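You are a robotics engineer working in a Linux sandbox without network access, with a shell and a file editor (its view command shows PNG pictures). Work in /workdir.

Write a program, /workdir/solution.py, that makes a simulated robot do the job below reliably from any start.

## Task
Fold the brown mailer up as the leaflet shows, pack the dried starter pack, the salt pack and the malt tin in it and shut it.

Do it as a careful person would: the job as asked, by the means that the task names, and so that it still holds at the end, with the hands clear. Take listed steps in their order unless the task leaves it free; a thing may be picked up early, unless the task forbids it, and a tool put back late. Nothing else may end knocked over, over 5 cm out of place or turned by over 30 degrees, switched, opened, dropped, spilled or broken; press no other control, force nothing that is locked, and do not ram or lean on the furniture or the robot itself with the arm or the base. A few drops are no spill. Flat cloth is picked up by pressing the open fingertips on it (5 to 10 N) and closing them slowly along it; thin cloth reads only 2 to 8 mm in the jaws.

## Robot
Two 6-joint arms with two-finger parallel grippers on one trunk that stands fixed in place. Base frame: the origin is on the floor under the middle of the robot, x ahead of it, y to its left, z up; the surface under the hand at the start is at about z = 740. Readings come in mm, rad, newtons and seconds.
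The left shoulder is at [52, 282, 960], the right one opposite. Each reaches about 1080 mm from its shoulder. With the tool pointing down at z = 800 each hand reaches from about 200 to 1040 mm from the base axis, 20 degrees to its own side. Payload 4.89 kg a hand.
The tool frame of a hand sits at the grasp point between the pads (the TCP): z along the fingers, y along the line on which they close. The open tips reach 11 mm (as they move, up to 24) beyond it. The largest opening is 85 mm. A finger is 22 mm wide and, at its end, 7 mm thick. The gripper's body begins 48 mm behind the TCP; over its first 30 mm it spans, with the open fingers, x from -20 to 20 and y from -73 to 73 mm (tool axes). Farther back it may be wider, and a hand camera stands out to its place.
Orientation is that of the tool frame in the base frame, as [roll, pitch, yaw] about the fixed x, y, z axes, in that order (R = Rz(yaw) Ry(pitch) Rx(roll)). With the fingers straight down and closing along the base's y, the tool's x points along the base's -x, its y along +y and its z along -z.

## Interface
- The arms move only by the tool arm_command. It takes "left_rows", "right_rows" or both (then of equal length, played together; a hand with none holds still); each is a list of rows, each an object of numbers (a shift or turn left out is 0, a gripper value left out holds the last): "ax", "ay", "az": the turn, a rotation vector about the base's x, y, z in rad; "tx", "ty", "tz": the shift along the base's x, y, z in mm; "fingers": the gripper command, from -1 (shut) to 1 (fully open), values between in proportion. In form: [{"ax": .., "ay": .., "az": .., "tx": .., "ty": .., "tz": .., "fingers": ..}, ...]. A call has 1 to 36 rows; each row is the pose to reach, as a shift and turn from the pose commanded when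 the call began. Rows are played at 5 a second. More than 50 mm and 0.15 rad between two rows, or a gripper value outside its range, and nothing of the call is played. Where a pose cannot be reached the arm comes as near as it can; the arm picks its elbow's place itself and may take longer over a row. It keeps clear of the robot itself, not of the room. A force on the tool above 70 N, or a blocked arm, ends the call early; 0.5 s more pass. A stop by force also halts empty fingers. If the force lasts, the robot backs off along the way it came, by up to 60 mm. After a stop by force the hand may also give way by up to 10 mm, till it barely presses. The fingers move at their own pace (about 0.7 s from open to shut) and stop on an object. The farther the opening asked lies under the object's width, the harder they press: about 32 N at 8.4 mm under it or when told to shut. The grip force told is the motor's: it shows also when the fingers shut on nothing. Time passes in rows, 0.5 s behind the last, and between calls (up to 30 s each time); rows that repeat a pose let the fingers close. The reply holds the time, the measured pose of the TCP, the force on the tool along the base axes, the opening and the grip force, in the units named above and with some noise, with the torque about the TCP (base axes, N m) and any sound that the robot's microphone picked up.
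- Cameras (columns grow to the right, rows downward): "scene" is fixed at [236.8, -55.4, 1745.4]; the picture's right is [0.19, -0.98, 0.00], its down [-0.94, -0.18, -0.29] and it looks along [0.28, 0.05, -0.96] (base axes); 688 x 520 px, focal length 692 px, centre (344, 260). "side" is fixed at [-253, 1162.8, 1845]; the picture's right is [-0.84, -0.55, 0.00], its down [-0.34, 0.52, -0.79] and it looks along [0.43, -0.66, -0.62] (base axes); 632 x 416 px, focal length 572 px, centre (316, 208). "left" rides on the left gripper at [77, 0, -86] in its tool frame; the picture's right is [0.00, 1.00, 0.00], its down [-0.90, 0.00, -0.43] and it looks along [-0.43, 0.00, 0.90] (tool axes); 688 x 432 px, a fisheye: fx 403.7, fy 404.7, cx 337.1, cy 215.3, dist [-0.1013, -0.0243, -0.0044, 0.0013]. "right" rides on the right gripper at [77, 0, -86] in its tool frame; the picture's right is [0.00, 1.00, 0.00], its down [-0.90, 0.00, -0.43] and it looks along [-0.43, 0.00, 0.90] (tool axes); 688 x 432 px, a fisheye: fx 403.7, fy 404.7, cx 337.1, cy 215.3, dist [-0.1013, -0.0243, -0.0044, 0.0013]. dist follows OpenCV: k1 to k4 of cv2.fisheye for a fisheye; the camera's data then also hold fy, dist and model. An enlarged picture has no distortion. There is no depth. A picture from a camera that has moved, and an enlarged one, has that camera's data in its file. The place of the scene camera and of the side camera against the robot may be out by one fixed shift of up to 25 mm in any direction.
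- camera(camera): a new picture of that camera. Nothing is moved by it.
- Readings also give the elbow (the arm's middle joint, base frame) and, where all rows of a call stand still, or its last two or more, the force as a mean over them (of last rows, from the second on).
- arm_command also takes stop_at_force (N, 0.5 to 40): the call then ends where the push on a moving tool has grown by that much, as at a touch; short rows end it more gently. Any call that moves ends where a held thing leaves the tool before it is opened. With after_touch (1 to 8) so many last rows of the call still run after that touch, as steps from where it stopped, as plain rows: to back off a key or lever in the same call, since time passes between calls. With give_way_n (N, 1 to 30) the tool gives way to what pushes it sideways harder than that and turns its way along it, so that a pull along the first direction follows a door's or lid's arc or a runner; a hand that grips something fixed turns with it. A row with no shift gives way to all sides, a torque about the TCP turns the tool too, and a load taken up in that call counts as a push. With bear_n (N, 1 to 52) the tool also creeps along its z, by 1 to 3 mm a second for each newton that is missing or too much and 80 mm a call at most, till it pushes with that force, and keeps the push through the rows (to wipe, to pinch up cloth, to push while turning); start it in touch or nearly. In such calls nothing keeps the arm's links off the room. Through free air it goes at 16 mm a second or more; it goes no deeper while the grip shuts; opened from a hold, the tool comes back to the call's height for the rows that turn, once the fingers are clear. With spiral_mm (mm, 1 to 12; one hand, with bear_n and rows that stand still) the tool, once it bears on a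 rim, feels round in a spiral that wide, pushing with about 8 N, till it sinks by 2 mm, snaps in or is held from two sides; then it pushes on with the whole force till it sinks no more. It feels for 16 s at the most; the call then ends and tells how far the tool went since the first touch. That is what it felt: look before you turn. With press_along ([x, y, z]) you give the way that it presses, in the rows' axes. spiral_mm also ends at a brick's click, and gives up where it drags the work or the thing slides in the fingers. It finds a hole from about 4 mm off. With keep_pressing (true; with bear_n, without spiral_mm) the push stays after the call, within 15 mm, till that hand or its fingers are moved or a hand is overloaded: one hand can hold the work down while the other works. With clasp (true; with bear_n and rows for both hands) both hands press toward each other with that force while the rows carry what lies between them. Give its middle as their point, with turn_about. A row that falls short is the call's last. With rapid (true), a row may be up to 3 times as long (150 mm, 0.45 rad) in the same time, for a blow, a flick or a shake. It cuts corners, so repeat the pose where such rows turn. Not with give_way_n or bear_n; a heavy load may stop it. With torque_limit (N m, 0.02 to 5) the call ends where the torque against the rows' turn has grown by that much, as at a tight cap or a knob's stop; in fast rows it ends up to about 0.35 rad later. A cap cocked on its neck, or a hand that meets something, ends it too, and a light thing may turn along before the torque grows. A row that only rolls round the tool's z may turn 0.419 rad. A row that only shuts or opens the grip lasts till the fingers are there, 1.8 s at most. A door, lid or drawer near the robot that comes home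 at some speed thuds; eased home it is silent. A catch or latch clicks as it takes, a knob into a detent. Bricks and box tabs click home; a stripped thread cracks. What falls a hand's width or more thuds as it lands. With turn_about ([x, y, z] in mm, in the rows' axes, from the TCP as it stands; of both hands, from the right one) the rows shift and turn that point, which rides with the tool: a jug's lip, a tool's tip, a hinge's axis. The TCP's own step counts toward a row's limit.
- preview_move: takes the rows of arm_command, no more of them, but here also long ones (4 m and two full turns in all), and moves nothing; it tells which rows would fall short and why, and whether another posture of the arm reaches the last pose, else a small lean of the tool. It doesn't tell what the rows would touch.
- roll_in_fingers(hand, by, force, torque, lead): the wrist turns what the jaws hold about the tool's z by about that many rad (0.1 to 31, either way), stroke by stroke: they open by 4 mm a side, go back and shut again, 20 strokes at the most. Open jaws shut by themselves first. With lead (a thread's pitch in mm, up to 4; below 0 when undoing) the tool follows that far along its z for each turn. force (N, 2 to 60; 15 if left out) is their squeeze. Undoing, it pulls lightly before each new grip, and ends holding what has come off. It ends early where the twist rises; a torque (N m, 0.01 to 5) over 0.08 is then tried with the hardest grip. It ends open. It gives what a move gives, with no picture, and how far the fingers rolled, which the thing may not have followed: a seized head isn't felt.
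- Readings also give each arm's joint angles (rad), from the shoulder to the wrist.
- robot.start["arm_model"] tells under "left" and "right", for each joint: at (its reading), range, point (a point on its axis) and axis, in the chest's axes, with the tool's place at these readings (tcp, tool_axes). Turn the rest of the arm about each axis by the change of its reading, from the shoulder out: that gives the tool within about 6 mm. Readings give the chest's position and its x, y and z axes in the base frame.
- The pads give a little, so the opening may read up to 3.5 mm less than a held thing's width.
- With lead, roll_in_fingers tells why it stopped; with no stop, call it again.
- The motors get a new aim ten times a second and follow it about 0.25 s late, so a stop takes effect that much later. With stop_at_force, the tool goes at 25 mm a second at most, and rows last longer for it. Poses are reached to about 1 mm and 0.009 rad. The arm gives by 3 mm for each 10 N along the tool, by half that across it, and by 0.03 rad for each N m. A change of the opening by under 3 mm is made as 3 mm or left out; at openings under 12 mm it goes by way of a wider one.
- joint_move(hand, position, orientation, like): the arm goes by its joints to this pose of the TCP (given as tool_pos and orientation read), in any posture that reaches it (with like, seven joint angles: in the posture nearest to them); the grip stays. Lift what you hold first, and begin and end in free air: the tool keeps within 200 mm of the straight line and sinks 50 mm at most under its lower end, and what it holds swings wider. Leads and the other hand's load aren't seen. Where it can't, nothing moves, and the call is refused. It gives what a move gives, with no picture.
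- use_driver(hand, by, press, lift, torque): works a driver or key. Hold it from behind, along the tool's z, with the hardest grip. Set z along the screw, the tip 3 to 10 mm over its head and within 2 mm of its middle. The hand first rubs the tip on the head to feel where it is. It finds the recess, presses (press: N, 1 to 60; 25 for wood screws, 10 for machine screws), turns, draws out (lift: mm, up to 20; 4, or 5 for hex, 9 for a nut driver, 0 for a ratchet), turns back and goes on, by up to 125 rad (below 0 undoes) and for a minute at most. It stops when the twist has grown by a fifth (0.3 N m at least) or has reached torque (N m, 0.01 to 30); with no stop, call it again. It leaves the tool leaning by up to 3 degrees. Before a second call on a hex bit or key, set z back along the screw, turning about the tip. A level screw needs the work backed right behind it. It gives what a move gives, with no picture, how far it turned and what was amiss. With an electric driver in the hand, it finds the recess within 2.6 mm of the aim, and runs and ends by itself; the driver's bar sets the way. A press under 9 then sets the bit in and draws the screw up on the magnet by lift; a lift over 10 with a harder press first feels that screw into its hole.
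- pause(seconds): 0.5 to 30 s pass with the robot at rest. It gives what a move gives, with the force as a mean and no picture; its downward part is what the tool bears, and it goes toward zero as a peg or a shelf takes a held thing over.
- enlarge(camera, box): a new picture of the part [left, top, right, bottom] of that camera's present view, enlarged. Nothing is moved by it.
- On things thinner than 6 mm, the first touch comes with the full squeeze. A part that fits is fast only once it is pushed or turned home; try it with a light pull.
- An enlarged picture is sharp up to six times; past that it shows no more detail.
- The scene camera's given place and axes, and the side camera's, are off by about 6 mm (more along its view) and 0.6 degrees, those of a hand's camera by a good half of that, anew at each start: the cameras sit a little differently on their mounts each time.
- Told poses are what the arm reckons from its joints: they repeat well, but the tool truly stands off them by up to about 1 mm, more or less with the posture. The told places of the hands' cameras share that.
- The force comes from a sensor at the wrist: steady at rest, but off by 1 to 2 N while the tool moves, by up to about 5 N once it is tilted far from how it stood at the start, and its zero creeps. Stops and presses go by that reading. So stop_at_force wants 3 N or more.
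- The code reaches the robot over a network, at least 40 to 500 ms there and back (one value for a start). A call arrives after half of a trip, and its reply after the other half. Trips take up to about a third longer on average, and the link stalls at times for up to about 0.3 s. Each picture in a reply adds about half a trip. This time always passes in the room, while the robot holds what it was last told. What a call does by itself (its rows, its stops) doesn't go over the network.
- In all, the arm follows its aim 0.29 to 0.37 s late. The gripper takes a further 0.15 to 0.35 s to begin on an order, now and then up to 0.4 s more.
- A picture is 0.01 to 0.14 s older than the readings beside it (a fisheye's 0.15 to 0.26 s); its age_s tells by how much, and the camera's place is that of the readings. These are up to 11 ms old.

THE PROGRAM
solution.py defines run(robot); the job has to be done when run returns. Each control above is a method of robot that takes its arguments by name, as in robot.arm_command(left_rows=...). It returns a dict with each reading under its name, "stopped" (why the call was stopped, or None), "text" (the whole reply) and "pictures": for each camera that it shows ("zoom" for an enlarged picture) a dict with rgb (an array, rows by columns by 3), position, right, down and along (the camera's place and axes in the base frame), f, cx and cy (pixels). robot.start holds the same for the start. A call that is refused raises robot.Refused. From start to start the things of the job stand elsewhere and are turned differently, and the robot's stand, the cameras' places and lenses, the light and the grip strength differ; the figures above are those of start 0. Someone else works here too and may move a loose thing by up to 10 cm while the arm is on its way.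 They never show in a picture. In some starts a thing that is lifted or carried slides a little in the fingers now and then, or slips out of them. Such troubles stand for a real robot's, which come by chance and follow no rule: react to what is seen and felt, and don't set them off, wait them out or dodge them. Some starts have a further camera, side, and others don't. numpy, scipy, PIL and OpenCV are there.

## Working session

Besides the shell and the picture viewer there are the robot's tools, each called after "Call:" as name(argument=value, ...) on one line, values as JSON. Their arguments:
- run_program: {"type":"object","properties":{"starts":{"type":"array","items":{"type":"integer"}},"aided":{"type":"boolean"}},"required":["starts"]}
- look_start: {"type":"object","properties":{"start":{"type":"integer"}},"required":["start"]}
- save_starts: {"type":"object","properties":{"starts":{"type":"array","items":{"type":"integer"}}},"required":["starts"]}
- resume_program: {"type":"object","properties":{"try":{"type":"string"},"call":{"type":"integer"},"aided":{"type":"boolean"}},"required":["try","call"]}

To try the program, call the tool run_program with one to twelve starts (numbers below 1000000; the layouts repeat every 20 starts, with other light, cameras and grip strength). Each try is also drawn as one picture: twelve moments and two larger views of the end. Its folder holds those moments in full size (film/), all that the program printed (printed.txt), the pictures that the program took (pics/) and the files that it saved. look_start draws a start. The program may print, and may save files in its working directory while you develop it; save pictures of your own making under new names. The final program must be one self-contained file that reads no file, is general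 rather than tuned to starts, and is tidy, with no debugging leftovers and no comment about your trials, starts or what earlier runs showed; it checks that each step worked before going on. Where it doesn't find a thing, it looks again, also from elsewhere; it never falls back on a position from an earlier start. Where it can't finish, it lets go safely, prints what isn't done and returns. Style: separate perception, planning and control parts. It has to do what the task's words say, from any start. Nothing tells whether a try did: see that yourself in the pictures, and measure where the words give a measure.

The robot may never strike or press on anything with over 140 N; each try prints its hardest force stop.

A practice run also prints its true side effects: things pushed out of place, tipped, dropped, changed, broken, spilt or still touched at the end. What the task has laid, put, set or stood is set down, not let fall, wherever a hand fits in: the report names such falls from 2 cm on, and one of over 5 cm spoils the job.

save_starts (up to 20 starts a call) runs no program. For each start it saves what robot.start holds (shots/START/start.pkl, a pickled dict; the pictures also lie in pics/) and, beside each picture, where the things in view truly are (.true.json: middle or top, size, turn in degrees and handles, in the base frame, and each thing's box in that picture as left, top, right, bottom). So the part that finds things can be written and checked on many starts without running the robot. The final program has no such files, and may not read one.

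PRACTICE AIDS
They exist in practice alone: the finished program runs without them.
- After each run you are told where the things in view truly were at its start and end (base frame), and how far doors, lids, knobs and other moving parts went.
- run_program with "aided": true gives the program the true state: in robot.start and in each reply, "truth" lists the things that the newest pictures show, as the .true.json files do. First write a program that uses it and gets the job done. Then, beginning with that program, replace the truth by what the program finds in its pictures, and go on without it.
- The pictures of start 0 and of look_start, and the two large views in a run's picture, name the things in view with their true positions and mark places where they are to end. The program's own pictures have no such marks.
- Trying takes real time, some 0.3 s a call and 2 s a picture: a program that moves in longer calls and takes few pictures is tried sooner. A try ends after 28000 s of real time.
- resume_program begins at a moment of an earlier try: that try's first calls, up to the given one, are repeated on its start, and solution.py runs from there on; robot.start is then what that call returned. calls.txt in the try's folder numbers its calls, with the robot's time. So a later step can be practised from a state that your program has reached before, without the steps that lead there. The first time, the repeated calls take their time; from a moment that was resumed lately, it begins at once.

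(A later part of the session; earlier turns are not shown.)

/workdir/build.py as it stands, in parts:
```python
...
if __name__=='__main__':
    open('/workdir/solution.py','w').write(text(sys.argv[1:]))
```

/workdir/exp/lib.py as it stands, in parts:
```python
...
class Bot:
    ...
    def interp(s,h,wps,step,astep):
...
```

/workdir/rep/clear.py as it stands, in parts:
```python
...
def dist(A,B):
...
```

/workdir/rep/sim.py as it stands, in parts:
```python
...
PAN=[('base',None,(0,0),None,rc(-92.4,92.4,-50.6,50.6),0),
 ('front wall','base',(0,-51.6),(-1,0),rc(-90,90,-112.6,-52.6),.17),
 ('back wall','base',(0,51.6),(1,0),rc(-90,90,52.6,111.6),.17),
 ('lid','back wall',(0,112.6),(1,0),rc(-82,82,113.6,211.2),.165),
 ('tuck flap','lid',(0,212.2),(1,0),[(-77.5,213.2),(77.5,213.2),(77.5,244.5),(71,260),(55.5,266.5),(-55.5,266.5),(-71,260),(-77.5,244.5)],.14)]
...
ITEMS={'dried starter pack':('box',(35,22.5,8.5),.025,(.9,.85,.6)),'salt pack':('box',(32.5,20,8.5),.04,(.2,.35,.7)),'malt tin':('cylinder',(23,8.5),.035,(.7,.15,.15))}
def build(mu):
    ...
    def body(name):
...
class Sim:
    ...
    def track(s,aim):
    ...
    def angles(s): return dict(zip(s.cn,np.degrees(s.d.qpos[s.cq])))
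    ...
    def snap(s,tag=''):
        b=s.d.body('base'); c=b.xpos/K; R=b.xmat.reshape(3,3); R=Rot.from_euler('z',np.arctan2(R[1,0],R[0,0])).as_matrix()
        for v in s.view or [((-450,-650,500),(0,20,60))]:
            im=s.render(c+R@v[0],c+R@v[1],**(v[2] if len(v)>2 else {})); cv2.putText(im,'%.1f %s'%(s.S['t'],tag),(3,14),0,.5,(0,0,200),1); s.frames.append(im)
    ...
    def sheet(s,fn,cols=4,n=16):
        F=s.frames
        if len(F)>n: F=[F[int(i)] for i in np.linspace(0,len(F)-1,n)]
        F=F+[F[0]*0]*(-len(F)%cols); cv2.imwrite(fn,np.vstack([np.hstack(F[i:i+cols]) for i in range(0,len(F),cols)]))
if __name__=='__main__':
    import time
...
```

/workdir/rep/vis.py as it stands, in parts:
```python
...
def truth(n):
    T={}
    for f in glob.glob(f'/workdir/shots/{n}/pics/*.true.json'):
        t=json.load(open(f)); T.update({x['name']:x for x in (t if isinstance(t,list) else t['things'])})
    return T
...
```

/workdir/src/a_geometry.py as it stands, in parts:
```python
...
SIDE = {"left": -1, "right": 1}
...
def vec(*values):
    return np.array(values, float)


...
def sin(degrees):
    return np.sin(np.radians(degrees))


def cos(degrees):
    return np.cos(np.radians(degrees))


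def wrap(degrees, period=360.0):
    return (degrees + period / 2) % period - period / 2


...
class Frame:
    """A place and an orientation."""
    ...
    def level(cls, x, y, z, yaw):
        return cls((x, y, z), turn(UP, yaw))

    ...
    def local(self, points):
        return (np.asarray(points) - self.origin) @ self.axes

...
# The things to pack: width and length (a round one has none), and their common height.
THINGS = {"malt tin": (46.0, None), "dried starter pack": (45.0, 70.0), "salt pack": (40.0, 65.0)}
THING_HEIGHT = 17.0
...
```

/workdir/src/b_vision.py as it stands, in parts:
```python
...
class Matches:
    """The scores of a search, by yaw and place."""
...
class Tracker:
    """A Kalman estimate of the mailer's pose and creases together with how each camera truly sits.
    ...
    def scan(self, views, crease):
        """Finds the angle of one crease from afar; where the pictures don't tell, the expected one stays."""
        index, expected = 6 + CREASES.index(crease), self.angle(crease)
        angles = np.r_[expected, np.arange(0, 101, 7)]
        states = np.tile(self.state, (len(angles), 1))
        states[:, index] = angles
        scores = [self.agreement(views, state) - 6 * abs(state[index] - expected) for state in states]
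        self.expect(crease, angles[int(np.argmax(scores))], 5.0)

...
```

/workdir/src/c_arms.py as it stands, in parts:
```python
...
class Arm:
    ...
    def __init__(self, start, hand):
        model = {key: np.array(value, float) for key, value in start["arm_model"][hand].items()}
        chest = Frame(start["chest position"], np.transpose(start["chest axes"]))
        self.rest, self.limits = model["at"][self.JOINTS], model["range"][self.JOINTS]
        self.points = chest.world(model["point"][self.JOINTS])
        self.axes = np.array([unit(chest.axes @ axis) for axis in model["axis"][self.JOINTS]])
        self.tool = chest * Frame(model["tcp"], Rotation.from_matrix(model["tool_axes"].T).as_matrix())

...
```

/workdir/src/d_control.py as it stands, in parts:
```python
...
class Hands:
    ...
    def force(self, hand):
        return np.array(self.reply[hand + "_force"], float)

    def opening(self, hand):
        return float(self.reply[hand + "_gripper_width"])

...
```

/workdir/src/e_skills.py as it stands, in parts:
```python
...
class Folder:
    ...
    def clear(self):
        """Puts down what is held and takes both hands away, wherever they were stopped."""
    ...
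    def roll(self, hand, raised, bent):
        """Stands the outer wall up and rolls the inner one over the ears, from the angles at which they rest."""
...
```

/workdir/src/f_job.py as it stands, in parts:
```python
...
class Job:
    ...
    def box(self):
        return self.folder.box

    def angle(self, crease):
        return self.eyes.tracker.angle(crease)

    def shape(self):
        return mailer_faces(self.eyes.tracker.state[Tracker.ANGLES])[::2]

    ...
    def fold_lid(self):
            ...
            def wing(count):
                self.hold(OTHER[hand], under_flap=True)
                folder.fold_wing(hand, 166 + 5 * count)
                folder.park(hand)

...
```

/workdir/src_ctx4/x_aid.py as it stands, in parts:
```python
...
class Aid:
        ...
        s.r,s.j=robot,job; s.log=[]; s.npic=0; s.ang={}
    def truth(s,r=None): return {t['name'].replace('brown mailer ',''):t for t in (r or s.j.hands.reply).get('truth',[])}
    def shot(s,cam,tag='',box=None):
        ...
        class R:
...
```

```bash
cd /workdir && cat > rep/seen.py <<'E'
"""The stand-in with rendered pictures, camera errors and the real layouts."""
from sim import *
import json,glob
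def layout(n):
    T={}
    for f in glob.glob(f'/workdir/shots/{n}/pics/*.true.json'):
        for t in json.load(open(f))['things']:
            if t['name']!='leaflet' or t['centre'][1]>-250: T[t['name']]=t
    g=lambda k:(*T[k]['centre'][:2],T[k]['yaw'])
    edge=[180,284,180,284,236,228,284,180,332,233,180,276,231,188,284,284,235,185,188,180][n]
    L={1:(870,-40,-90),5:(815,130,-90),6:(830,160,-90),11:(835,90,-90),13:(755,180,-90),15:(849,69,-87)}.get(n) or g('leaflet')
    return dict(mailer=g('brown mailer'),items=[g(k) for k in ITEMS],leaflet=(L[0],L[1],L[2]+90)),edge
class Seen(Sim):
    def __init__(s,n,seed=0):
        kw,s.edge=layout(n); s.real=pickle.load(open(f'/workdir/shots/{n}/start.pkl','rb')); s.wall=kw['leaflet'][0]+105; r=np.random.default_rng(seed+n); s.ready=False
        s.err={'scene':np.r_[r.normal(0,11,3),r.normal(0,.4,3)],**{h:np.r_[r.normal(0,2,3),r.normal(0,.25,3)] for h in H}}; s.rng=r; s.rays={}
        super().__init__(**kw); s.ready=True; s.extra()
        c=s.col=np.zeros((s.m.ngeom+1,3))+(.15,.15,.17)
        for i,g in enumerate(s.gname):
            c[i]={'table':(.80,.70,.52),'leaflet':(.85,.85,.85),'malt tin':(.5,.12,.12),'salt pack':(.15,.3,.5),'dried starter pack':(.86,.78,.58)}.get(g,(.56,.43,.28) if g in [p[0] for p in PAN] else c[i])
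    def extra(s): s.start.update({k:s.real[k] for k in('arm_model','chest position','chest axes')})
    def load(s,x): super().load(x); s.extra()
    def picture(s,camera,box=None):
        if not s.ready: return {}
        p={k:v for k,v in s.real['pictures'][camera].items() if k!='rgb'}; Hh,W=s.real['pictures'][camera]['rgb'].shape[:2]; e=s.err[camera]
        if camera=='scene': R=np.column_stack([p[k] for k in('right','down','along')]); M=np.eye(3); pos=np.array(p['position'])
        else:
            b=s.d.body(camera); T=b.xmat.reshape(3,3); a=np.radians(25.5); R=M=T@np.array([[0,1,0],[-np.cos(a),0,-np.sin(a)],[-np.sin(a),0,np.cos(a)]]).T; pos=b.xpos/K+T@[77,0,-86]
            p.update(position=pos,right=R[:,0],down=R[:,1],along=R[:,2])
        if box: k=W/(box[2]-box[0]); p.update(f=p['f']*k,cx=(p['cx']-box[0])*k,cy=(p['cy']-box[1])*k)
        x,y=np.meshgrid((np.arange(W//2)*2+1-p['cx'])/p['f'],(np.arange(Hh//2)*2+1-p['cy'])/p.get('fy',p['f']))
        if camera=='scene': D=np.dstack([x,y,1+0*x])
        else:
            rr=np.hypot(x,y)+1e-9; th=np.linspace(0,1.3,200); th=np.interp(rr,th*np.polyval([*p['dist'][::-1],1],th**2),th); D=np.dstack([x/rr*np.sin(th),y/rr*np.sin(th),np.cos(th)])
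        D=D@(Rot.from_rotvec(M@np.radians(e[3:])).as_matrix()@R).T; D/=np.linalg.norm(D,axis=2,keepdims=True); eye=(pos+M@e[:3])*K
        n=x.size; gid=np.zeros(n,np.int32); dist=np.zeros(n); nr=np.zeros(3*n); hide=[s.m.geom(f'{camera} {g}').id for g in('cam','stalk')] if camera!='scene' else []
        s.m.geom_group[hide]=2; mujoco.mj_kinematics(s.m,s.d); mujoco.mj_multiRay(s.m,s.d,eye,D.ravel(),np.array([1,1,0,0,0,0],np.uint8),True,-1,gid,dist,nr,n,5.); s.m.geom_group[hide]=0
        col=s.col[gid].copy(); hit=(eye+D.reshape(-1,3)*dist[:,None])/K; tb=gid==s.m.geom('table').id
        col[tb&(hit[:,0]<s.edge)]=(.36,.33,.30); col[tb&(hit[:,0]>s.wall)]=(.6,.6,.6); col*=(.62+.38*np.abs(nr.reshape(-1,3)@[-.35,.3,.89]))[:,None]
        im=cv2.resize(col.reshape(*x.shape,3),(W,Hh))*255+s.rng.normal(0,1.2,(Hh,W,3)); p['rgb']=np.clip(im,0,255).astype(np.uint8); s.last=p['rgb']; return p
    def enlarge(s,camera,box): return dict(stopped=None,text='',pictures={'zoom':s.picture(camera,box)},truth=s.reply()['truth'])
    def reply(s,stopped=None):
        r=super().reply(stopped); r['text']=r['text'].replace('sound: a click','heard: click'); return r
    def place(s,name,dx,dy,dyaw=0):
        q=s.d.joint(name).qpos; q[:2]+=np.array([dx,dy])*K; r=Rot.from_euler('z',dyaw,degrees=True)*Rot.from_quat(np.roll(q[3:],-1)); q[3:]=np.roll(r.as_quat(),1); mujoco.mj_forward(s.m,s.d)
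E
cat > src/x_dev.py <<'E'


# ---------------- development only ----------------
import pickle, traceback
np.set_printoptions(precision=1, suppress=True, linewidth=250)
def short(n): return ''.join(w[0] for w in n.split()) if n!='lid' else n
PIV={'back wall':(0,51.6),'front wall':(0,-51.6),'left outer wall':(-93.4,0),'right outer wall':(93.4,0)}
MINE={'fw':'front','bw':'back','lid':'lid','tf':'flap',**{h[0]+k:f'{h} {n}' for h in SIDE for k,n in dict(be='back ear',fe='front ear',lw='wing',ow='outer',wt='top',iw='inner').items()}}
class Spy:
    def __init__(s,robot):
        s.r=robot; s.T={}; s.n=0; s.t=0; s.f=open('log.txt','w'); s.ang={}; s.saved=[]; s.job=None; s.pics=[]
    def say(s,*a): print('%4d t%3.0f'%(s.n,s.t),*a,file=s.f,flush=True)
    def __getattr__(s,n):
        f=getattr(s.r,n)
        if n in('start','Refused'): return f
        def g(**k):
            s.n+=1; r=f(**k); s.t=r.get('time',s.t); now={t['name'].replace('brown mailer ',''):t for t in r.get('truth',[])}
            s.T={**s.T,**now} if n in('camera','enlarge') else now
            if n in('camera','enlarge'): s.pics.append(s.n); s.saved.append(dict(n=s.n,cam=k['camera'],truth=now,state=s.job.eyes.tracker.state.copy()))
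            else:
                x=' | '.join(l for l in r['text'].split('\n') if l.strip() and not l.startswith(('time','left_','right_','chest','left joints allow','right joints allow')))
                if x or r['stopped']: s.say('    >',(x or r['stopped'])[:230])
            return r
        return g
    def fit(s):
        T=s.T; A=[];B=[]
        for k,p in PIV.items():
            if k in T and 'pivot' in T[k]: A.append(p); B.append(T[k]['pivot'][:2])
        if 'brown mailer' in T:
            m=T['brown mailer']
            for e in(-1,0,1): A.append((e*60,0)); B.append(np.array(m['centre'][:2])+e*60*vec(cos(m['yaw']),sin(m['yaw'])))
        if len(A)<2: return None
        A=np.array(A,float);B=np.array(B,float); a,b=(A-A.mean(0))@[1,1j],(B-B.mean(0))@[1,1j]; z=np.sum(b*a.conj()); z/=abs(z); c=B.mean(0)@[1,1j]-z*(A.mean(0)@[1,1j])
        return Frame.level(c.real,c.imag,740,np.degrees(np.angle(z)))
    def state(s,est=False):
        j=s.job; f=s.fit(); now={short(k):round(v['now']) for k,v in s.T.items() if 'now' in v and short(k) in MINE}; out=[]
        ch={k:v for k,v in now.items() if abs(v-s.ang.get(k,0))>=3}; s.ang.update(ch)
        if f and j.box: d=f.local(j.box.origin); out.append('err(%.1f %.1f %.1f)'%(d[0],d[1],wrap(j.box.yaw-f.yaw)))
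        m=s.T.get('brown mailer',{})
        if m and m.get('tilt',0)>2: out.append('tilt%.0f'%m['tilt'])
        out+=['%s=%d'%x for x in ch.items()]
        if est: out+=['[%s~%d/%d]'%(k,j.angle(MINE[k]),v) for k,v in now.items() if abs(j.angle(MINE[k])-v)>5]
        else: out+=['%s%s w%.1f'%(k[0].upper(),j.hands.force(k)@j.box.axes,j.hands.opening(k)) for k in SIDE if j.box and j.folder.doing[k] in('pinching','pressing')]
        return ' '.join(out)
    def watch(s,job):
        s.job=job
        def wrapup(o,name,after):
            f=getattr(o,name)
            def g(*a,**k):
                try: r=f(*a,**k)
                except Trouble as e: s.say('!!',name,e,s.state()); raise
                after(name,a,r); return r
            setattr(o,name,g)
        fr=lambda f:f and '%.0f %.0f %.0f'%(*f.origin[:2],f.yaw)
        for n in 'hold_down hold_front hold_under_flap hold_back back_stop carry prise_front_wall slide fold_front_wall scoop fold_back_wall fold_ear fold_wing raise_side roll seat pick put shove fold_flap tuck_in press_lid put_back'.split():
            wrapup(job.folder,n,lambda n,a,r:s.say(' ',n,a[0] if a and isinstance(a[0],str) else '',s.state(),'w%.1f'%job.hands.opening('right') if n=='pick' else ''))
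        upd=Tracker.update
        def update(k,v): s.L=0; s.L=upd(k,v); return s.L
        Tracker.update=update
        wrapup(job,'look',lambda n,a,r:s.say('look',fr(job.box),'L%d'%s.L,s.state(True)))
        wrapup(job,'gauge',lambda n,a,r:s.say('gauged',fr(job.box),s.state(True),job.eyes.tracker.state[22:].reshape(3,6).round(1).tolist()))
        wrapup(job,'map_table',lambda n,a,r:(s.say('map edge %.0f back %.0f'%(job.planner.table.edge.mean(),job.planner.table.back),{k[:4]:[fr(x) for x in v] for k,v in job.places.items()}),pickle.dump(dict(vars(job.planner.table)),open('map%d.pkl'%s.n,'wb'))))
        wrapup(job.planner,'station',lambda n,a,r:s.say('station',a[0],fr(r)))
        wrapup(job.planner,'prise',lambda n,a,r:s.say('plan',r[0],r[1],r[2][:,2]*10))
        wrapup(job.planner,'slide',lambda n,a,r:s.say('plan slide',r[0],len(r[2]),'of',len(a[1]),fr(r[2][-1])))
        def thing(n,a,r):
            t=s.T.get(a[0]); s.say('thing',a[0][:4],fr(r),t and r and 'err %s %.0f'%((r.origin-t['centre'])[:2],wrap(r.yaw+90-t['yaw'],180)))
        wrapup(job.eyes,'measure_thing',thing)
        wrapup(job.eyes,'sees_inside',lambda n,a,r:s.say('inside',a[0][:4],r,[(k[:4],(s.fit() or job.box).local(s.T[k]['centre']),round(s.T[k].get('tilt',0))) for k in THINGS if k in s.T]))
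        best=Matches.best
        def b(m):
            r=best(m); s.scores.append('%.2f'%r[1]); return r
        s.scores=[]; Matches.best=b; say=s.say
        def say2(*a): say(*a,'sc '+','.join(s.scores[-9:]) if s.scores else ''); s.scores.clear()
        s.say=say2
_run,_Job=run,Job
def run(robot):
    global Job
    spy=Spy(robot)
    def Job(r): j=_Job(r); spy.watch(j); globals().get('tweak',lambda *a:0)(j,spy); return j
    try: _run(spy)
    except Exception: traceback.print_exc(); spy.say(traceback.format_exc())
    finally: pickle.dump(spy.saved,open('saved.pkl','wb')); spy.say('end',spy.state(True))
E
cat > mk <<'E'
#!/bin/bash
cd /workdir; python3 build.py src/a_geometry.py src/b_vision.py src/c_arms.py src/c_plan.py src/d_control.py src/e_skills.py src/f_job.py "$@"
E
git mv 2>/dev/null; mv src/e_fold.py src/x_aid.py /tmp/ ; cat > rep/full.py <<'E'
"""Runs solution.py on the stand-in with pictures: full.py layout [hook.py]; leaves /tmp/dry/N/log.txt, rec.pkl, film.png"""
from seen import *
import runpy,os,time
np.set_printoptions(precision=1,suppress=True,linewidth=200)
n=int(sys.argv[1]); os.makedirs(f'/tmp/dry/{n}',exist_ok=True); os.chdir(f'/tmp/dry/{n}'); s=Seen(n); t0=time.time()
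G={'__name__':'x'}; exec(compile(open('/workdir/solution.py').read(),'solution.py','exec'),G); REC=[]; S={}
old=G.get('tweak')
def tweak(j,spy):
    S['j']=j; S['spy']=spy; say=spy.say
    def say2(*a):
        h={' '.join(map(str,k)) for k in s.S['hits']}; s.S['hits']={}; m=s.S['maxf']; s.S['maxf']=0
        say(*a,*(['HITS',h] if h else []),*(['maxF %.0f'%m] if m>25 else []))
        if a[0]=='look': s.snap(str(spy.n))
    spy.say=say2
    if old: old(j,spy)
G['tweak']=tweak; track=s.track
def tr(aim):
    j=S.get('j')
    if j and j.box and j.steps: REC.append((j.steps[0][0],dict(j.folder.doing),sys._getframe(5).f_code.co_name,(j.box.origin,j.box.axes),dict(aim),{h:s.S['q'][h].copy() for h in H}))
    track(aim)
s.track=tr; s.view=[((-550,-450,380),(0,20,70),dict(fov=46,W=300,Hh=220))]
if len(sys.argv)>2: exec(open(sys.argv[2]).read())
G['run'](s); pickle.dump(REC,open('rec.pkl','wb')); s.frames and s.sheet('film.png',5,30)
r=s.reply(); b=r['truth'][0]; B=G['Frame'].level(*b['centre'],b['yaw'])
print(n,'sim %.0f real %.0f'%(s.S['t'],time.time()-t0),{k:round(v) for k,v in s.angles().items() if abs(v-90)>4},[B.local(t['centre']).round() for t in r['truth'][1:4]])
E
sed -i 's/166 + 5 \* count/166 + 5 * count/' src/f_job.py; ./mk src/x_dev.py; time ./r rep/full.py 15; cat /tmp/dry/15/log.txt | cut -c1-250
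```

```text
locking the side walls: the right tab did not click into its slot
Stopped: the mailer was not found. Not done: locking the side walls; packing the three things; folding the lid's flap and wings; shutting the lid.
15 sim 374 real 42 {'front wall': 83, 'back wall': 82, 'lid': 5, 'tuck flap': 0, 'left back ear': 82, 'left lid wing': 0, 'left outer wall': 46, 'left wall top': 0, 'left inner wall': 0, 'right lid wing': 0, 'right wall top': 53} [array([  75.,  556., -194.]), array([ 200.,  561., -194.]), array([ -39.,  406., -194.])]
  21 t 31 map edge 284 back 752 {'malt': ['382 -255 -90'], 'drie': ['510 -118 -100'], 'salt': ['632 -125 -175']} sc 0.85,0.27,0.18,0.90,0.39,0.20,0.92,0.20,0.19
  21 t 31 gauged 438 126 -105 err(-0.1 0.1 -0.0) [[-18.2, -13.6, 2.3, -0.0, 0.0, 0.3], [-1.9, 0.1, 1.2, 0.3, 0.1, -0.1], [0.7, -0.3, 1.8, 0.3, 0.1, 0.4]] 
  21 t 31 plan left -60 [-1.7 -4.7 -8.7] 
  24 t 37   hold_down right err(-0.1 0.1 -0.0) R[ 0.1  0.4 41.3] w-0.0  maxF 41 
  25 t 37 look 438 126 -105 L1675 err(0.1 0.0 -0.0) sc 0.73
  34 t 56   prise_front_wall left err(0.6 -1.3 0.7) fw=59 R[ 0.1  1.1 41.2] w-0.0  maxF 41 
  41 t 67 look 440 126 -106 L1725 err(0.1 -0.1 -0.0) maxF 41 sc 0.96
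  44 t 67 map edge 284 back 752 {'malt': ['382 -255 -90'], 'drie': ['510 -118 -100'], 'salt': ['632 -125 -175']} sc 0.85,0.27,0.18,0.89,0.40,0.20,0.92,0.19,0.18
  44 t 67 station walls 392 238 -90 
  44 t 67 plan slide right 8 of 8 392 238 -90 
  48 t 78   carry right err(-1.4 -0.5 0.2) fw=86 R[ 4.8  0.3 10. ] w2.6  
  50 t 81   slide right err(-1.2 -20.3 -0.1) fw=59  
  54 t 87 look 412 236 -90 L1670 err(0.6 0.1 -0.0) sc 0.85
  62 t100   hold_front right err(-0.1 -1.4 -0.0) fw=87 R[ 0.5  3.1 16.1] w2.6  
  65 t125   fold_front_wall  err(0.0 0.0 0.0) lfe=-3 rfe=-3 R[-0.   0.1 -0.1] w2.6  
  67 t125 look 413 236 -90 L2350 err(0.4 0.2 0.0) sc 0.76
  67 t125   hold_front right err(0.4 0.2 0.0) R[-0.   0.1 -0.1] w2.6  
  71 t134   scoop left err(-1.0 -0.3 0.8) tilt6 fw=94 R[2.2 0.2 2.7] w2.6  
  76 t142   hold_down right err(-2.1 -5.9 1.4) fw=81 bw=8 lid=5 R[ 0.4  1.2 27. ] w-0.0  maxF 27 
  81 t153   hold_down right err(-2.4 -5.7 1.5) bw=44 lid=0 R[-0.4 -0.  22.9] w70.0  maxF 27 
  88 t188   fold_back_wall  err(-2.4 -2.2 0.5) bw=75 lid=6  
  91 t188 look 414 233 -91 L4010 err(0.1 -0.2 -0.1) sc 0.92
  91 t188 station sides 448 262 -90 
  94 t188 look 415 233 -91 L3985 err(-0.0 -0.1 -0.1) sc 0.96
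  98 t194   hold_front right err(-0.0 -0.0 -0.0) fw=88 R[-0.  -0.1  4.8] w2.6  
 100 t194 look 415 233 -91 L1790 err(0.0 0.1 -0.1) sc 0.70
 102 t198   carry right err(-0.1 0.7 -0.1) R[ 0.9 -1.7  3.4] w2.6  
 105 t199 look 448 262 -90 L1770 err(0.0 0.3 -0.0) sc 0.68
 109 t211   fold_ear left err(-0.4 -0.2 0.2) lbe=82 R[ 0.3 -0.   0.7] w2.6  
 113 t222   fold_ear left err(-0.4 -0.0 -0.1) lfe=88 R[-0.1 -0.1  0.2] w2.6  
 116 t224 look 448 261 -90 L1820 err(0.0 0.2 -0.0) sc 0.68
 122 t229 look 448 261 -90 L3365 err(0.1 0.2 -0.1) fw=81 sc 0.96
 126 t235   hold_front left err(0.0 -0.0 -0.0) fw=88 L[-0.  -0.1  4.8] w2.6  
 128 t235 look 448 261 -90 L2040 err(0.2 0.1 -0.1) sc 0.80
 132 t247   fold_ear right err(0.7 -0.1 -0.3) rbe=83 L[-0.3  0.1  1.1] w2.6  
 136 t257   fold_ear right err(0.6 0.2 -0.0) rfe=87 L[ 0.1 -0.2  0.2] w2.6  
 139 t260 look 448 261 -90 L1935 err(0.4 0.1 -0.1) [rbe~88/83] sc 0.79
 143 t268   scoop right err(1.7 -0.2 -0.4) row=12 rwt=5 riw=5 L[-2.8  0.2  3.2] w2.6  
 146 t278   raise_side right err(0.5 0.2 -0.1) row=46 rwt=0 riw=0 L[ 0.1 -0.   0. ] w2.6  
 148 t278 look 448 262 -90 L1730 err(0.3 0.3 -0.0) [rbe~88/83] sc 0.79
 154 t282 look 448 261 -90 L3220 err(0.4 0.2 -0.1) fw=81 sc 0.96
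 158 t288   hold_front right err(0.4 0.0 -0.0) fw=88 R[-0.  -0.2  4.8] w2.6  
 160 t288 look 449 261 -90 L2060 err(0.3 0.2 -0.0) sc 0.73
 164 t297   scoop left err(-0.3 -0.0 0.1) low=12 lwt=5 liw=5 R[ 2.6 -0.   4.3] w2.6  
 167 t306   raise_side left err(0.1 0.1 0.0) low=46 lwt=0 liw=0 R[0.1 0.  1.2] w2.6  
 169 t306 look 449 261 -90 L1605 err(0.1 0.1 -0.1) sc 0.72
 175 t311 look 449 261 -90 L3145 err(0.3 0.1 -0.1) fw=81 sc 0.95
 180 t319   hold_back left err(0.4 4.1 -0.0) bw=86 L[-0.   0.3  4.8] w2.8  
 183 t331   roll right err(0.3 4.5 0.0) fw=84 rbe=89 row=88 rwt=78 riw=77 L[0.3 0.2 1.8] w2.8 R[-1.9  0.   1.5] w52.2  
 192 t360 !! seat the right tab did not click into its slot err(-1.9 4.7 -0.2) rwt=63 riw=105 L[1.  0.1 1.3] w2.8 R[-1.2 -0.1  0. ] w26.1 maxF 45 
 201 t374 !! look the mailer is not where it was expected err(-59.6 926.9 -82.2) tilt39 bw=82 rwt=53 riw=92 HITS {'left spr tuck flap'} sc -0.18
 202 t374 end err(-59.6 926.9 -82.2) tilt39 [bw~76/82] [rwt~0/53] [riw~0/92] sc 0.15
real	0m42.537s
user	0m45.962s
sys	0m0.207s
```

```bash
cd /workdir; wc -l src/*.py; cat mk r
```

```text
  182 src/a_geometry.py
  362 src/b_vision.py
  103 src/c_arms.py
  142 src/c_plan.py
  108 src/d_control.py
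  409 src/e_skills.py
  323 src/f_job.py
   83 src/x_dev.py
 1712 total
#!/bin/bash
cd /workdir; python3 build.py src/a_geometry.py src/b_vision.py src/c_arms.py src/c_plan.py src/d_control.py src/e_skills.py src/f_job.py "$@"
#!/bin/bash
PYTHONPATH=$PYTHONPATH:/workdir/rep:/workdir python3 "$@"
```

```bash
cd /workdir; cat src/a_geometry.py src/c_arms.py
```

```text
import re
from itertools import product

import cv2
import numpy as np
from scipy import ndimage, sparse
from scipy.sparse.csgraph import dijkstra
from scipy.spatial.transform import Rotation

# ======================================================================================
# Geometry: small helpers, the gripper and the mailer (mm and degrees throughout)
# ======================================================================================

U, V, UP = np.eye(3)
SIDE = {"left": -1, "right": 1}
OTHER = {"left": "right", "right": "left"}


class Trouble(Exception):
    """A step could not be done."""


def vec(*values):
    return np.array(values, float)


def unit(v):
    return np.asarray(v, float) / np.linalg.norm(v)


def sin(degrees):
    return np.sin(np.radians(degrees))


def cos(degrees):
    return np.cos(np.radians(degrees))


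def wrap(degrees, period=360.0):
    return (degrees + period / 2) % period - period / 2


def turn(axis, degrees):
    return Rotation.from_rotvec(unit(axis) * np.radians(degrees)).as_matrix()


def blend(first, last, part):
    """The orientation that lies so far on the way from one to the other."""
    return Rotation.from_rotvec(Rotation.from_matrix(last @ first.T).as_rotvec() * part).as_matrix() @ first


def sweep(first, last, step):
    return np.linspace(first, last, int(np.ceil(abs(last - first) / step)) + 1)


class Frame:
    """A place and an orientation."""

    def __init__(self, origin, axes):
        self.origin, self.axes = np.asarray(origin, float), np.asarray(axes, float)

    @classmethod
    def level(cls, x, y, z, yaw):
        return cls((x, y, z), turn(UP, yaw))

    @property
    def yaw(self):
        return np.degrees(np.arctan2(self.axes[1, 0], self.axes[0, 0]))

    def __mul__(self, other):
        return Frame(self.world(other.origin), self.axes @ other.axes)

    def inverse(self):
        return Frame(-self.origin @ self.axes, self.axes.T)

    def world(self, points):
        return np.asarray(points) @ self.axes.T + self.origin

    def local(self, points):
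        return (np.asarray(points) - self.origin) @ self.axes

    def moved(self, shift):
        return Frame(self.origin + shift, self.axes)

    def drawn_back(self, distance):
        return self.moved(-distance * self.axes[:, 2])


PAD_HALF_WIDTH, PAD_THICKNESS = 11.0, 6.7


def tip_length(opening):
    """How far the fingertips reach beyond the TCP at this opening."""
    return np.sqrt(57.5 ** 2 - (opening / 2 - 5.5) ** 2) - 33.0


def stance(camera, lean_u=0.0, lean_v=0.0):
    """Tool axes with the fingers down, the wrist leaning so, and the camera toward `camera`."""
    z = -unit((np.tan(np.radians(lean_u)), np.tan(np.radians(lean_v)), 1.0))
    x = unit(camera - z * (camera @ z))
    return np.column_stack([x, np.cross(z, x), z])


def tip_at(point, axes, opening=0.0):
    """The tool pose with the middle between the fingertips at `point`."""
    return Frame(point - axes[:, 2] * tip_length(opening), axes)


def tip_against(point, push, axes, opening=0.0):
    """The tool pose whose fingertips, moving along `push`, just reach `point`."""
    reach = PAD_HALF_WIDTH * abs(axes[:, 0] @ push) + (opening / 2 + PAD_THICKNESS) * abs(axes[:, 1] @ push)
    return tip_at(point - reach * push, axes, opening)


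# The mailer's frame lies on the table under the middle of its base: u runs along the base to the
# right, v across it toward the lid. Outlines are those of the flat blank.
CARD = 3.0
HALF_DEPTH, HALF_LENGTH, EAR_HINGE, WING_HINGE, WALL, LID = 51.6, 93.4, 90.0, 82.0, 61.0, 99.6


def both_halves(half):
    return half + [(-u, v) for u, v in half[::-1]]


def describe_mailer():
    """For each panel: the one it hangs on, a point of its crease, the way out from there, its outline."""
    panels = {
        "base": (None, (0, 0), V, both_halves([(93.4, -51.6), (93.4, 51.6)])),
        "front": ("base", (0, -51.6), -V, both_halves([(5, -103), (12, -112.6), (90, -112.6), (90, -51.6)])),
        "back": ("base", (0, 51.6), V, both_halves([(90, 51.6), (90, 112.6)])),
        "lid": ("back", (0, 112.6), V, both_halves([(82, 112.6), (82, 212.2)])),
        "flap": ("lid", (0, 212.2), V, both_halves([(77.5, 212.2), (77.5, 244.5), (74.6, 255.5), (66.5, 263.6), (55.5, 266.5)])),
    }
    ear = [(90, 54.5), (137.5, 54.5), (137.5, 94), (112, 110), (90, 110)]
    wing = [(82, 114.5), (92, 115.5), (108, 123), (124, 139), (134, 157), (134, 187), (82, 206)]
    for hand, s in SIDE.items():
        for name, parent, hinge, outline in (
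                ("back ear", "back", 90, ear),
                ("front ear", "front", 90, [(u, -v) for u, v in ear]),
                ("wing", "lid", 82, wing),
                ("outer", "base", 93.4, [(93.4, -53), (154.4, -53), (154.4, 53), (93.4, 53)]),
                ("top", hand + " outer", 154.4, [(154.4, -49), (161.3, -49), (161.3, 49), (154.4, 49)]),
                ("inner", hand + " top", 161.3, [(161.3, -49), (220.3, -46), (220.3, 46), (161.3, 49)])):
            panels[f"{hand} {name}"] = (parent, (s * hinge, 0), s * U, [(s * u, v) for u, v in outline])
    return panels


def dotted(outline, spacing=6.0):
    """Points all round an outline, its corners among them."""
    corners = np.array(outline, float)
    return np.vstack([np.linspace(a, b, int(np.linalg.norm(b - a) / spacing) + 1, endpoint=False)
                      for a, b in zip(corners, np.roll(corners, -1, axis=0))])


PANELS = describe_mailer()
CREASES = list(PANELS)[1:]
FLAT_FACES = {name: [np.insert(dotted(panel[3]), 2, z, axis=1) for z in (0, CARD)] for name, panel in PANELS.items()}


def mailer_faces(angles):
    """The outlines of both faces of every panel, with the creases bent by these angles."""
    frames = {"base": Frame(np.zeros(3), np.eye(3))}
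    for name, angle in zip(CREASES, angles):
        parent, hinge, out, _ = PANELS[name]
        hinge, spin = vec(*hinge, CARD / 2), turn(vec(out[1], -out[0], 0), angle)
        frames[name] = frames[parent] * Frame(hinge - spin @ hinge, spin)
    return [frames[name].world(face) for name in PANELS for face in FLAT_FACES[name]]


# The things to pack: width and length (a round one has none), and their common height.
THINGS = {"malt tin": (46.0, None), "dried starter pack": (45.0, 70.0), "salt pack": (40.0, 65.0)}
THING_HEIGHT = 17.0


def thing_outline(name, z):
    """A thing's outline at this height, its width along x."""
    width, length = THINGS[name]
    if length:
        outline = dotted(both_halves([(width / 2, -length / 2), (width / 2, length / 2)]))
    else:
        outline = width / 2 * np.c_[cos(np.arange(0, 360, 15)), sin(np.arange(0, 360, 15))]
    return np.insert(outline, 2, z, axis=1)

# ======================================================================================
# Planning: what the arms can reach, where the mailer is to lie and how it gets there
# ======================================================================================

HAND_CAPSULES = [((0, 0, 18), (0, 0, -10), 13), ((0, -14, -25), (0, 14, -25), 19), ((0, -46, -65), (0, 46, -65), 22),
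                 ((0, 0, -105), (0, 0, -150), 41), ((-38, 0, -95), (-38, 0, -112), 22), ((40, 0, -122), (81, 0, -101), 12),
                 ((81, 0, -101), (82, 0, -103), 23)]
OWN_GAP = 35.0


def gaps(first, second):
    """The clearance between each capsule (end, end, radius) of one set and each of another."""
    (a, b, r), (c, d, s) = first, second
    points = a[:, None] + (b - a)[:, None] * np.linspace(0, 1, 12)[:, None]
    offsets, along = points[:, :, None] - c, d - c
    part = np.clip(np.sum(offsets * along, -1) / np.sum(along * along, -1), 0, 1)
    return np.linalg.norm(offsets - part[..., None] * along, axis=-1).min(1) - r[:, None] - s


class Arm:
    """The kinematics of one arm, from the robot's own description of it."""

    JOINTS = [0, 1, 3, 4, 5, 6]

    def __init__(self, start, hand):
        model = {key: np.array(value, float) for key, value in start["arm_model"][hand].items()}
        chest = Frame(start["chest position"], np.transpose(start["chest axes"]))
        self.rest, self.limits = model["at"][self.JOINTS], model["range"][self.JOINTS]
        self.points = chest.world(model["point"][self.JOINTS])
        self.axes = np.array([unit(chest.axes @ axis) for axis in model["axis"][self.JOINTS]])
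        self.tool = chest * Frame(model["tcp"], Rotation.from_matrix(model["tool_axes"].T).as_matrix())

    def forward(self, joints):
        """The tool's pose, and a point and the direction of each joint's axis."""
        spins = Rotation.from_rotvec(self.axes * (joints - self.rest)[:, None]).as_matrix()
        link, points, axes = Frame(np.zeros(3), np.eye(3)), [], []
        for point, axis, spin in zip(self.points, self.axes, spins):
            points.append(link.world(point))
            axes.append(link.axes @ axis)
            link = link * Frame(point - spin @ point, spin)
        return link * self.tool, np.array(points), np.array(axes)

    def _refine(self, pose, joints):
        for _ in range(25):
            tool, points, axes = self.forward(joints)
            miss = np.r_[pose.origin - tool.origin, 300 * Rotation.from_matrix(pose.axes @ tool.axes.T).as_rotvec()]
            if np.linalg.norm(miss) < 0.5:
                return joints
            rates = np.c_[np.cross(axes, tool.origin - points), 300 * axes].T
            change = np.linalg.solve(rates.T @ rates + 60 * np.eye(6), rates.T @ miss)
            joints = joints + change * min(1, 0.4 / np.abs(change).max())
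        return None

    def solve(self, pose, near=None):
        """Joint angles for the pose, going on from `near` or else in the resting posture; None if out of reach."""
        if near is None:
            upright = Rotation.align_vectors([self.tool.axes[:, 2]], [pose.axes[:, 2]])[0].as_matrix()
            joints = self._refine(Frame(pose.origin, upright.T @ self.tool.axes), self.rest)
            joints = None if joints is None else self._refine(pose, joints)
            if joints is not None:
                joints[5] = wrap(joints[5], 2 * np.pi)
        else:
            joints = self._refine(pose, near)
        if joints is None or np.any(np.abs(joints - self.limits.mean(1)) > np.ptp(self.limits, axis=1) / 2 - 0.05):
            return None
        return joints

    def follow(self, poses, joints=None):
        """Joint angles along a path, for as far as the arm can keep to it."""
        result = []
        for pose in poses:
            joints = self.solve(pose, joints)
            if joints is None or self.own_gap(self.capsules(joints)) < OWN_GAP:
                break
            result.append(joints)
        return result

    def transit(self, joints, first, last):
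        """Poses on the straight line to `last`, the tool rolling whichever way round the wrist allows."""
        for roll in (0, 360, -360):
            path = [Frame(first.origin + (last.origin - first.origin) * part, blend(first.axes, last.axes, part) @ turn(UP, roll * part))
                    for part in np.arange(1, 13) / 12]
            reached = joints
            for pose in path:
                reached = self.solve(pose, reached) if reached is not None else None
            if reached is not None:
                return path if roll else [last]
        return [last]

    def capsules(self, joints):
        tool, (base, shoulder, elbow, wrist, roll, flange), axes = self.forward(joints)
        side, along = unit(shoulder - base), tool.axes[:, 2]
        upper = elbow + side * ((shoulder - elbow) @ side)
        parts = [(base - UP * 120, base + UP * 20, 62), (base, shoulder + side * 15, 60), (shoulder, upper, 55),
                 (upper + side * 15, elbow, 58), (elbow, wrist, 42), (wrist - side * 10, roll, 42),
                 (roll + (roll - flange) * 0.15, flange, 42), (flange - along * 115, flange - along * 5, 40)]
        parts += [(tool.world(a), tool.world(b), r) for a, b, r in HAND_CAPSULES]
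        return tuple(np.array(each, float) for each in zip(*parts))

    def own_gap(self, capsules):
        """How near the wrist and hand come to the arm's own foot and upper arm."""
        return gaps([each[:3] for each in capsules], [each[6:] for each in capsules]).min()
```

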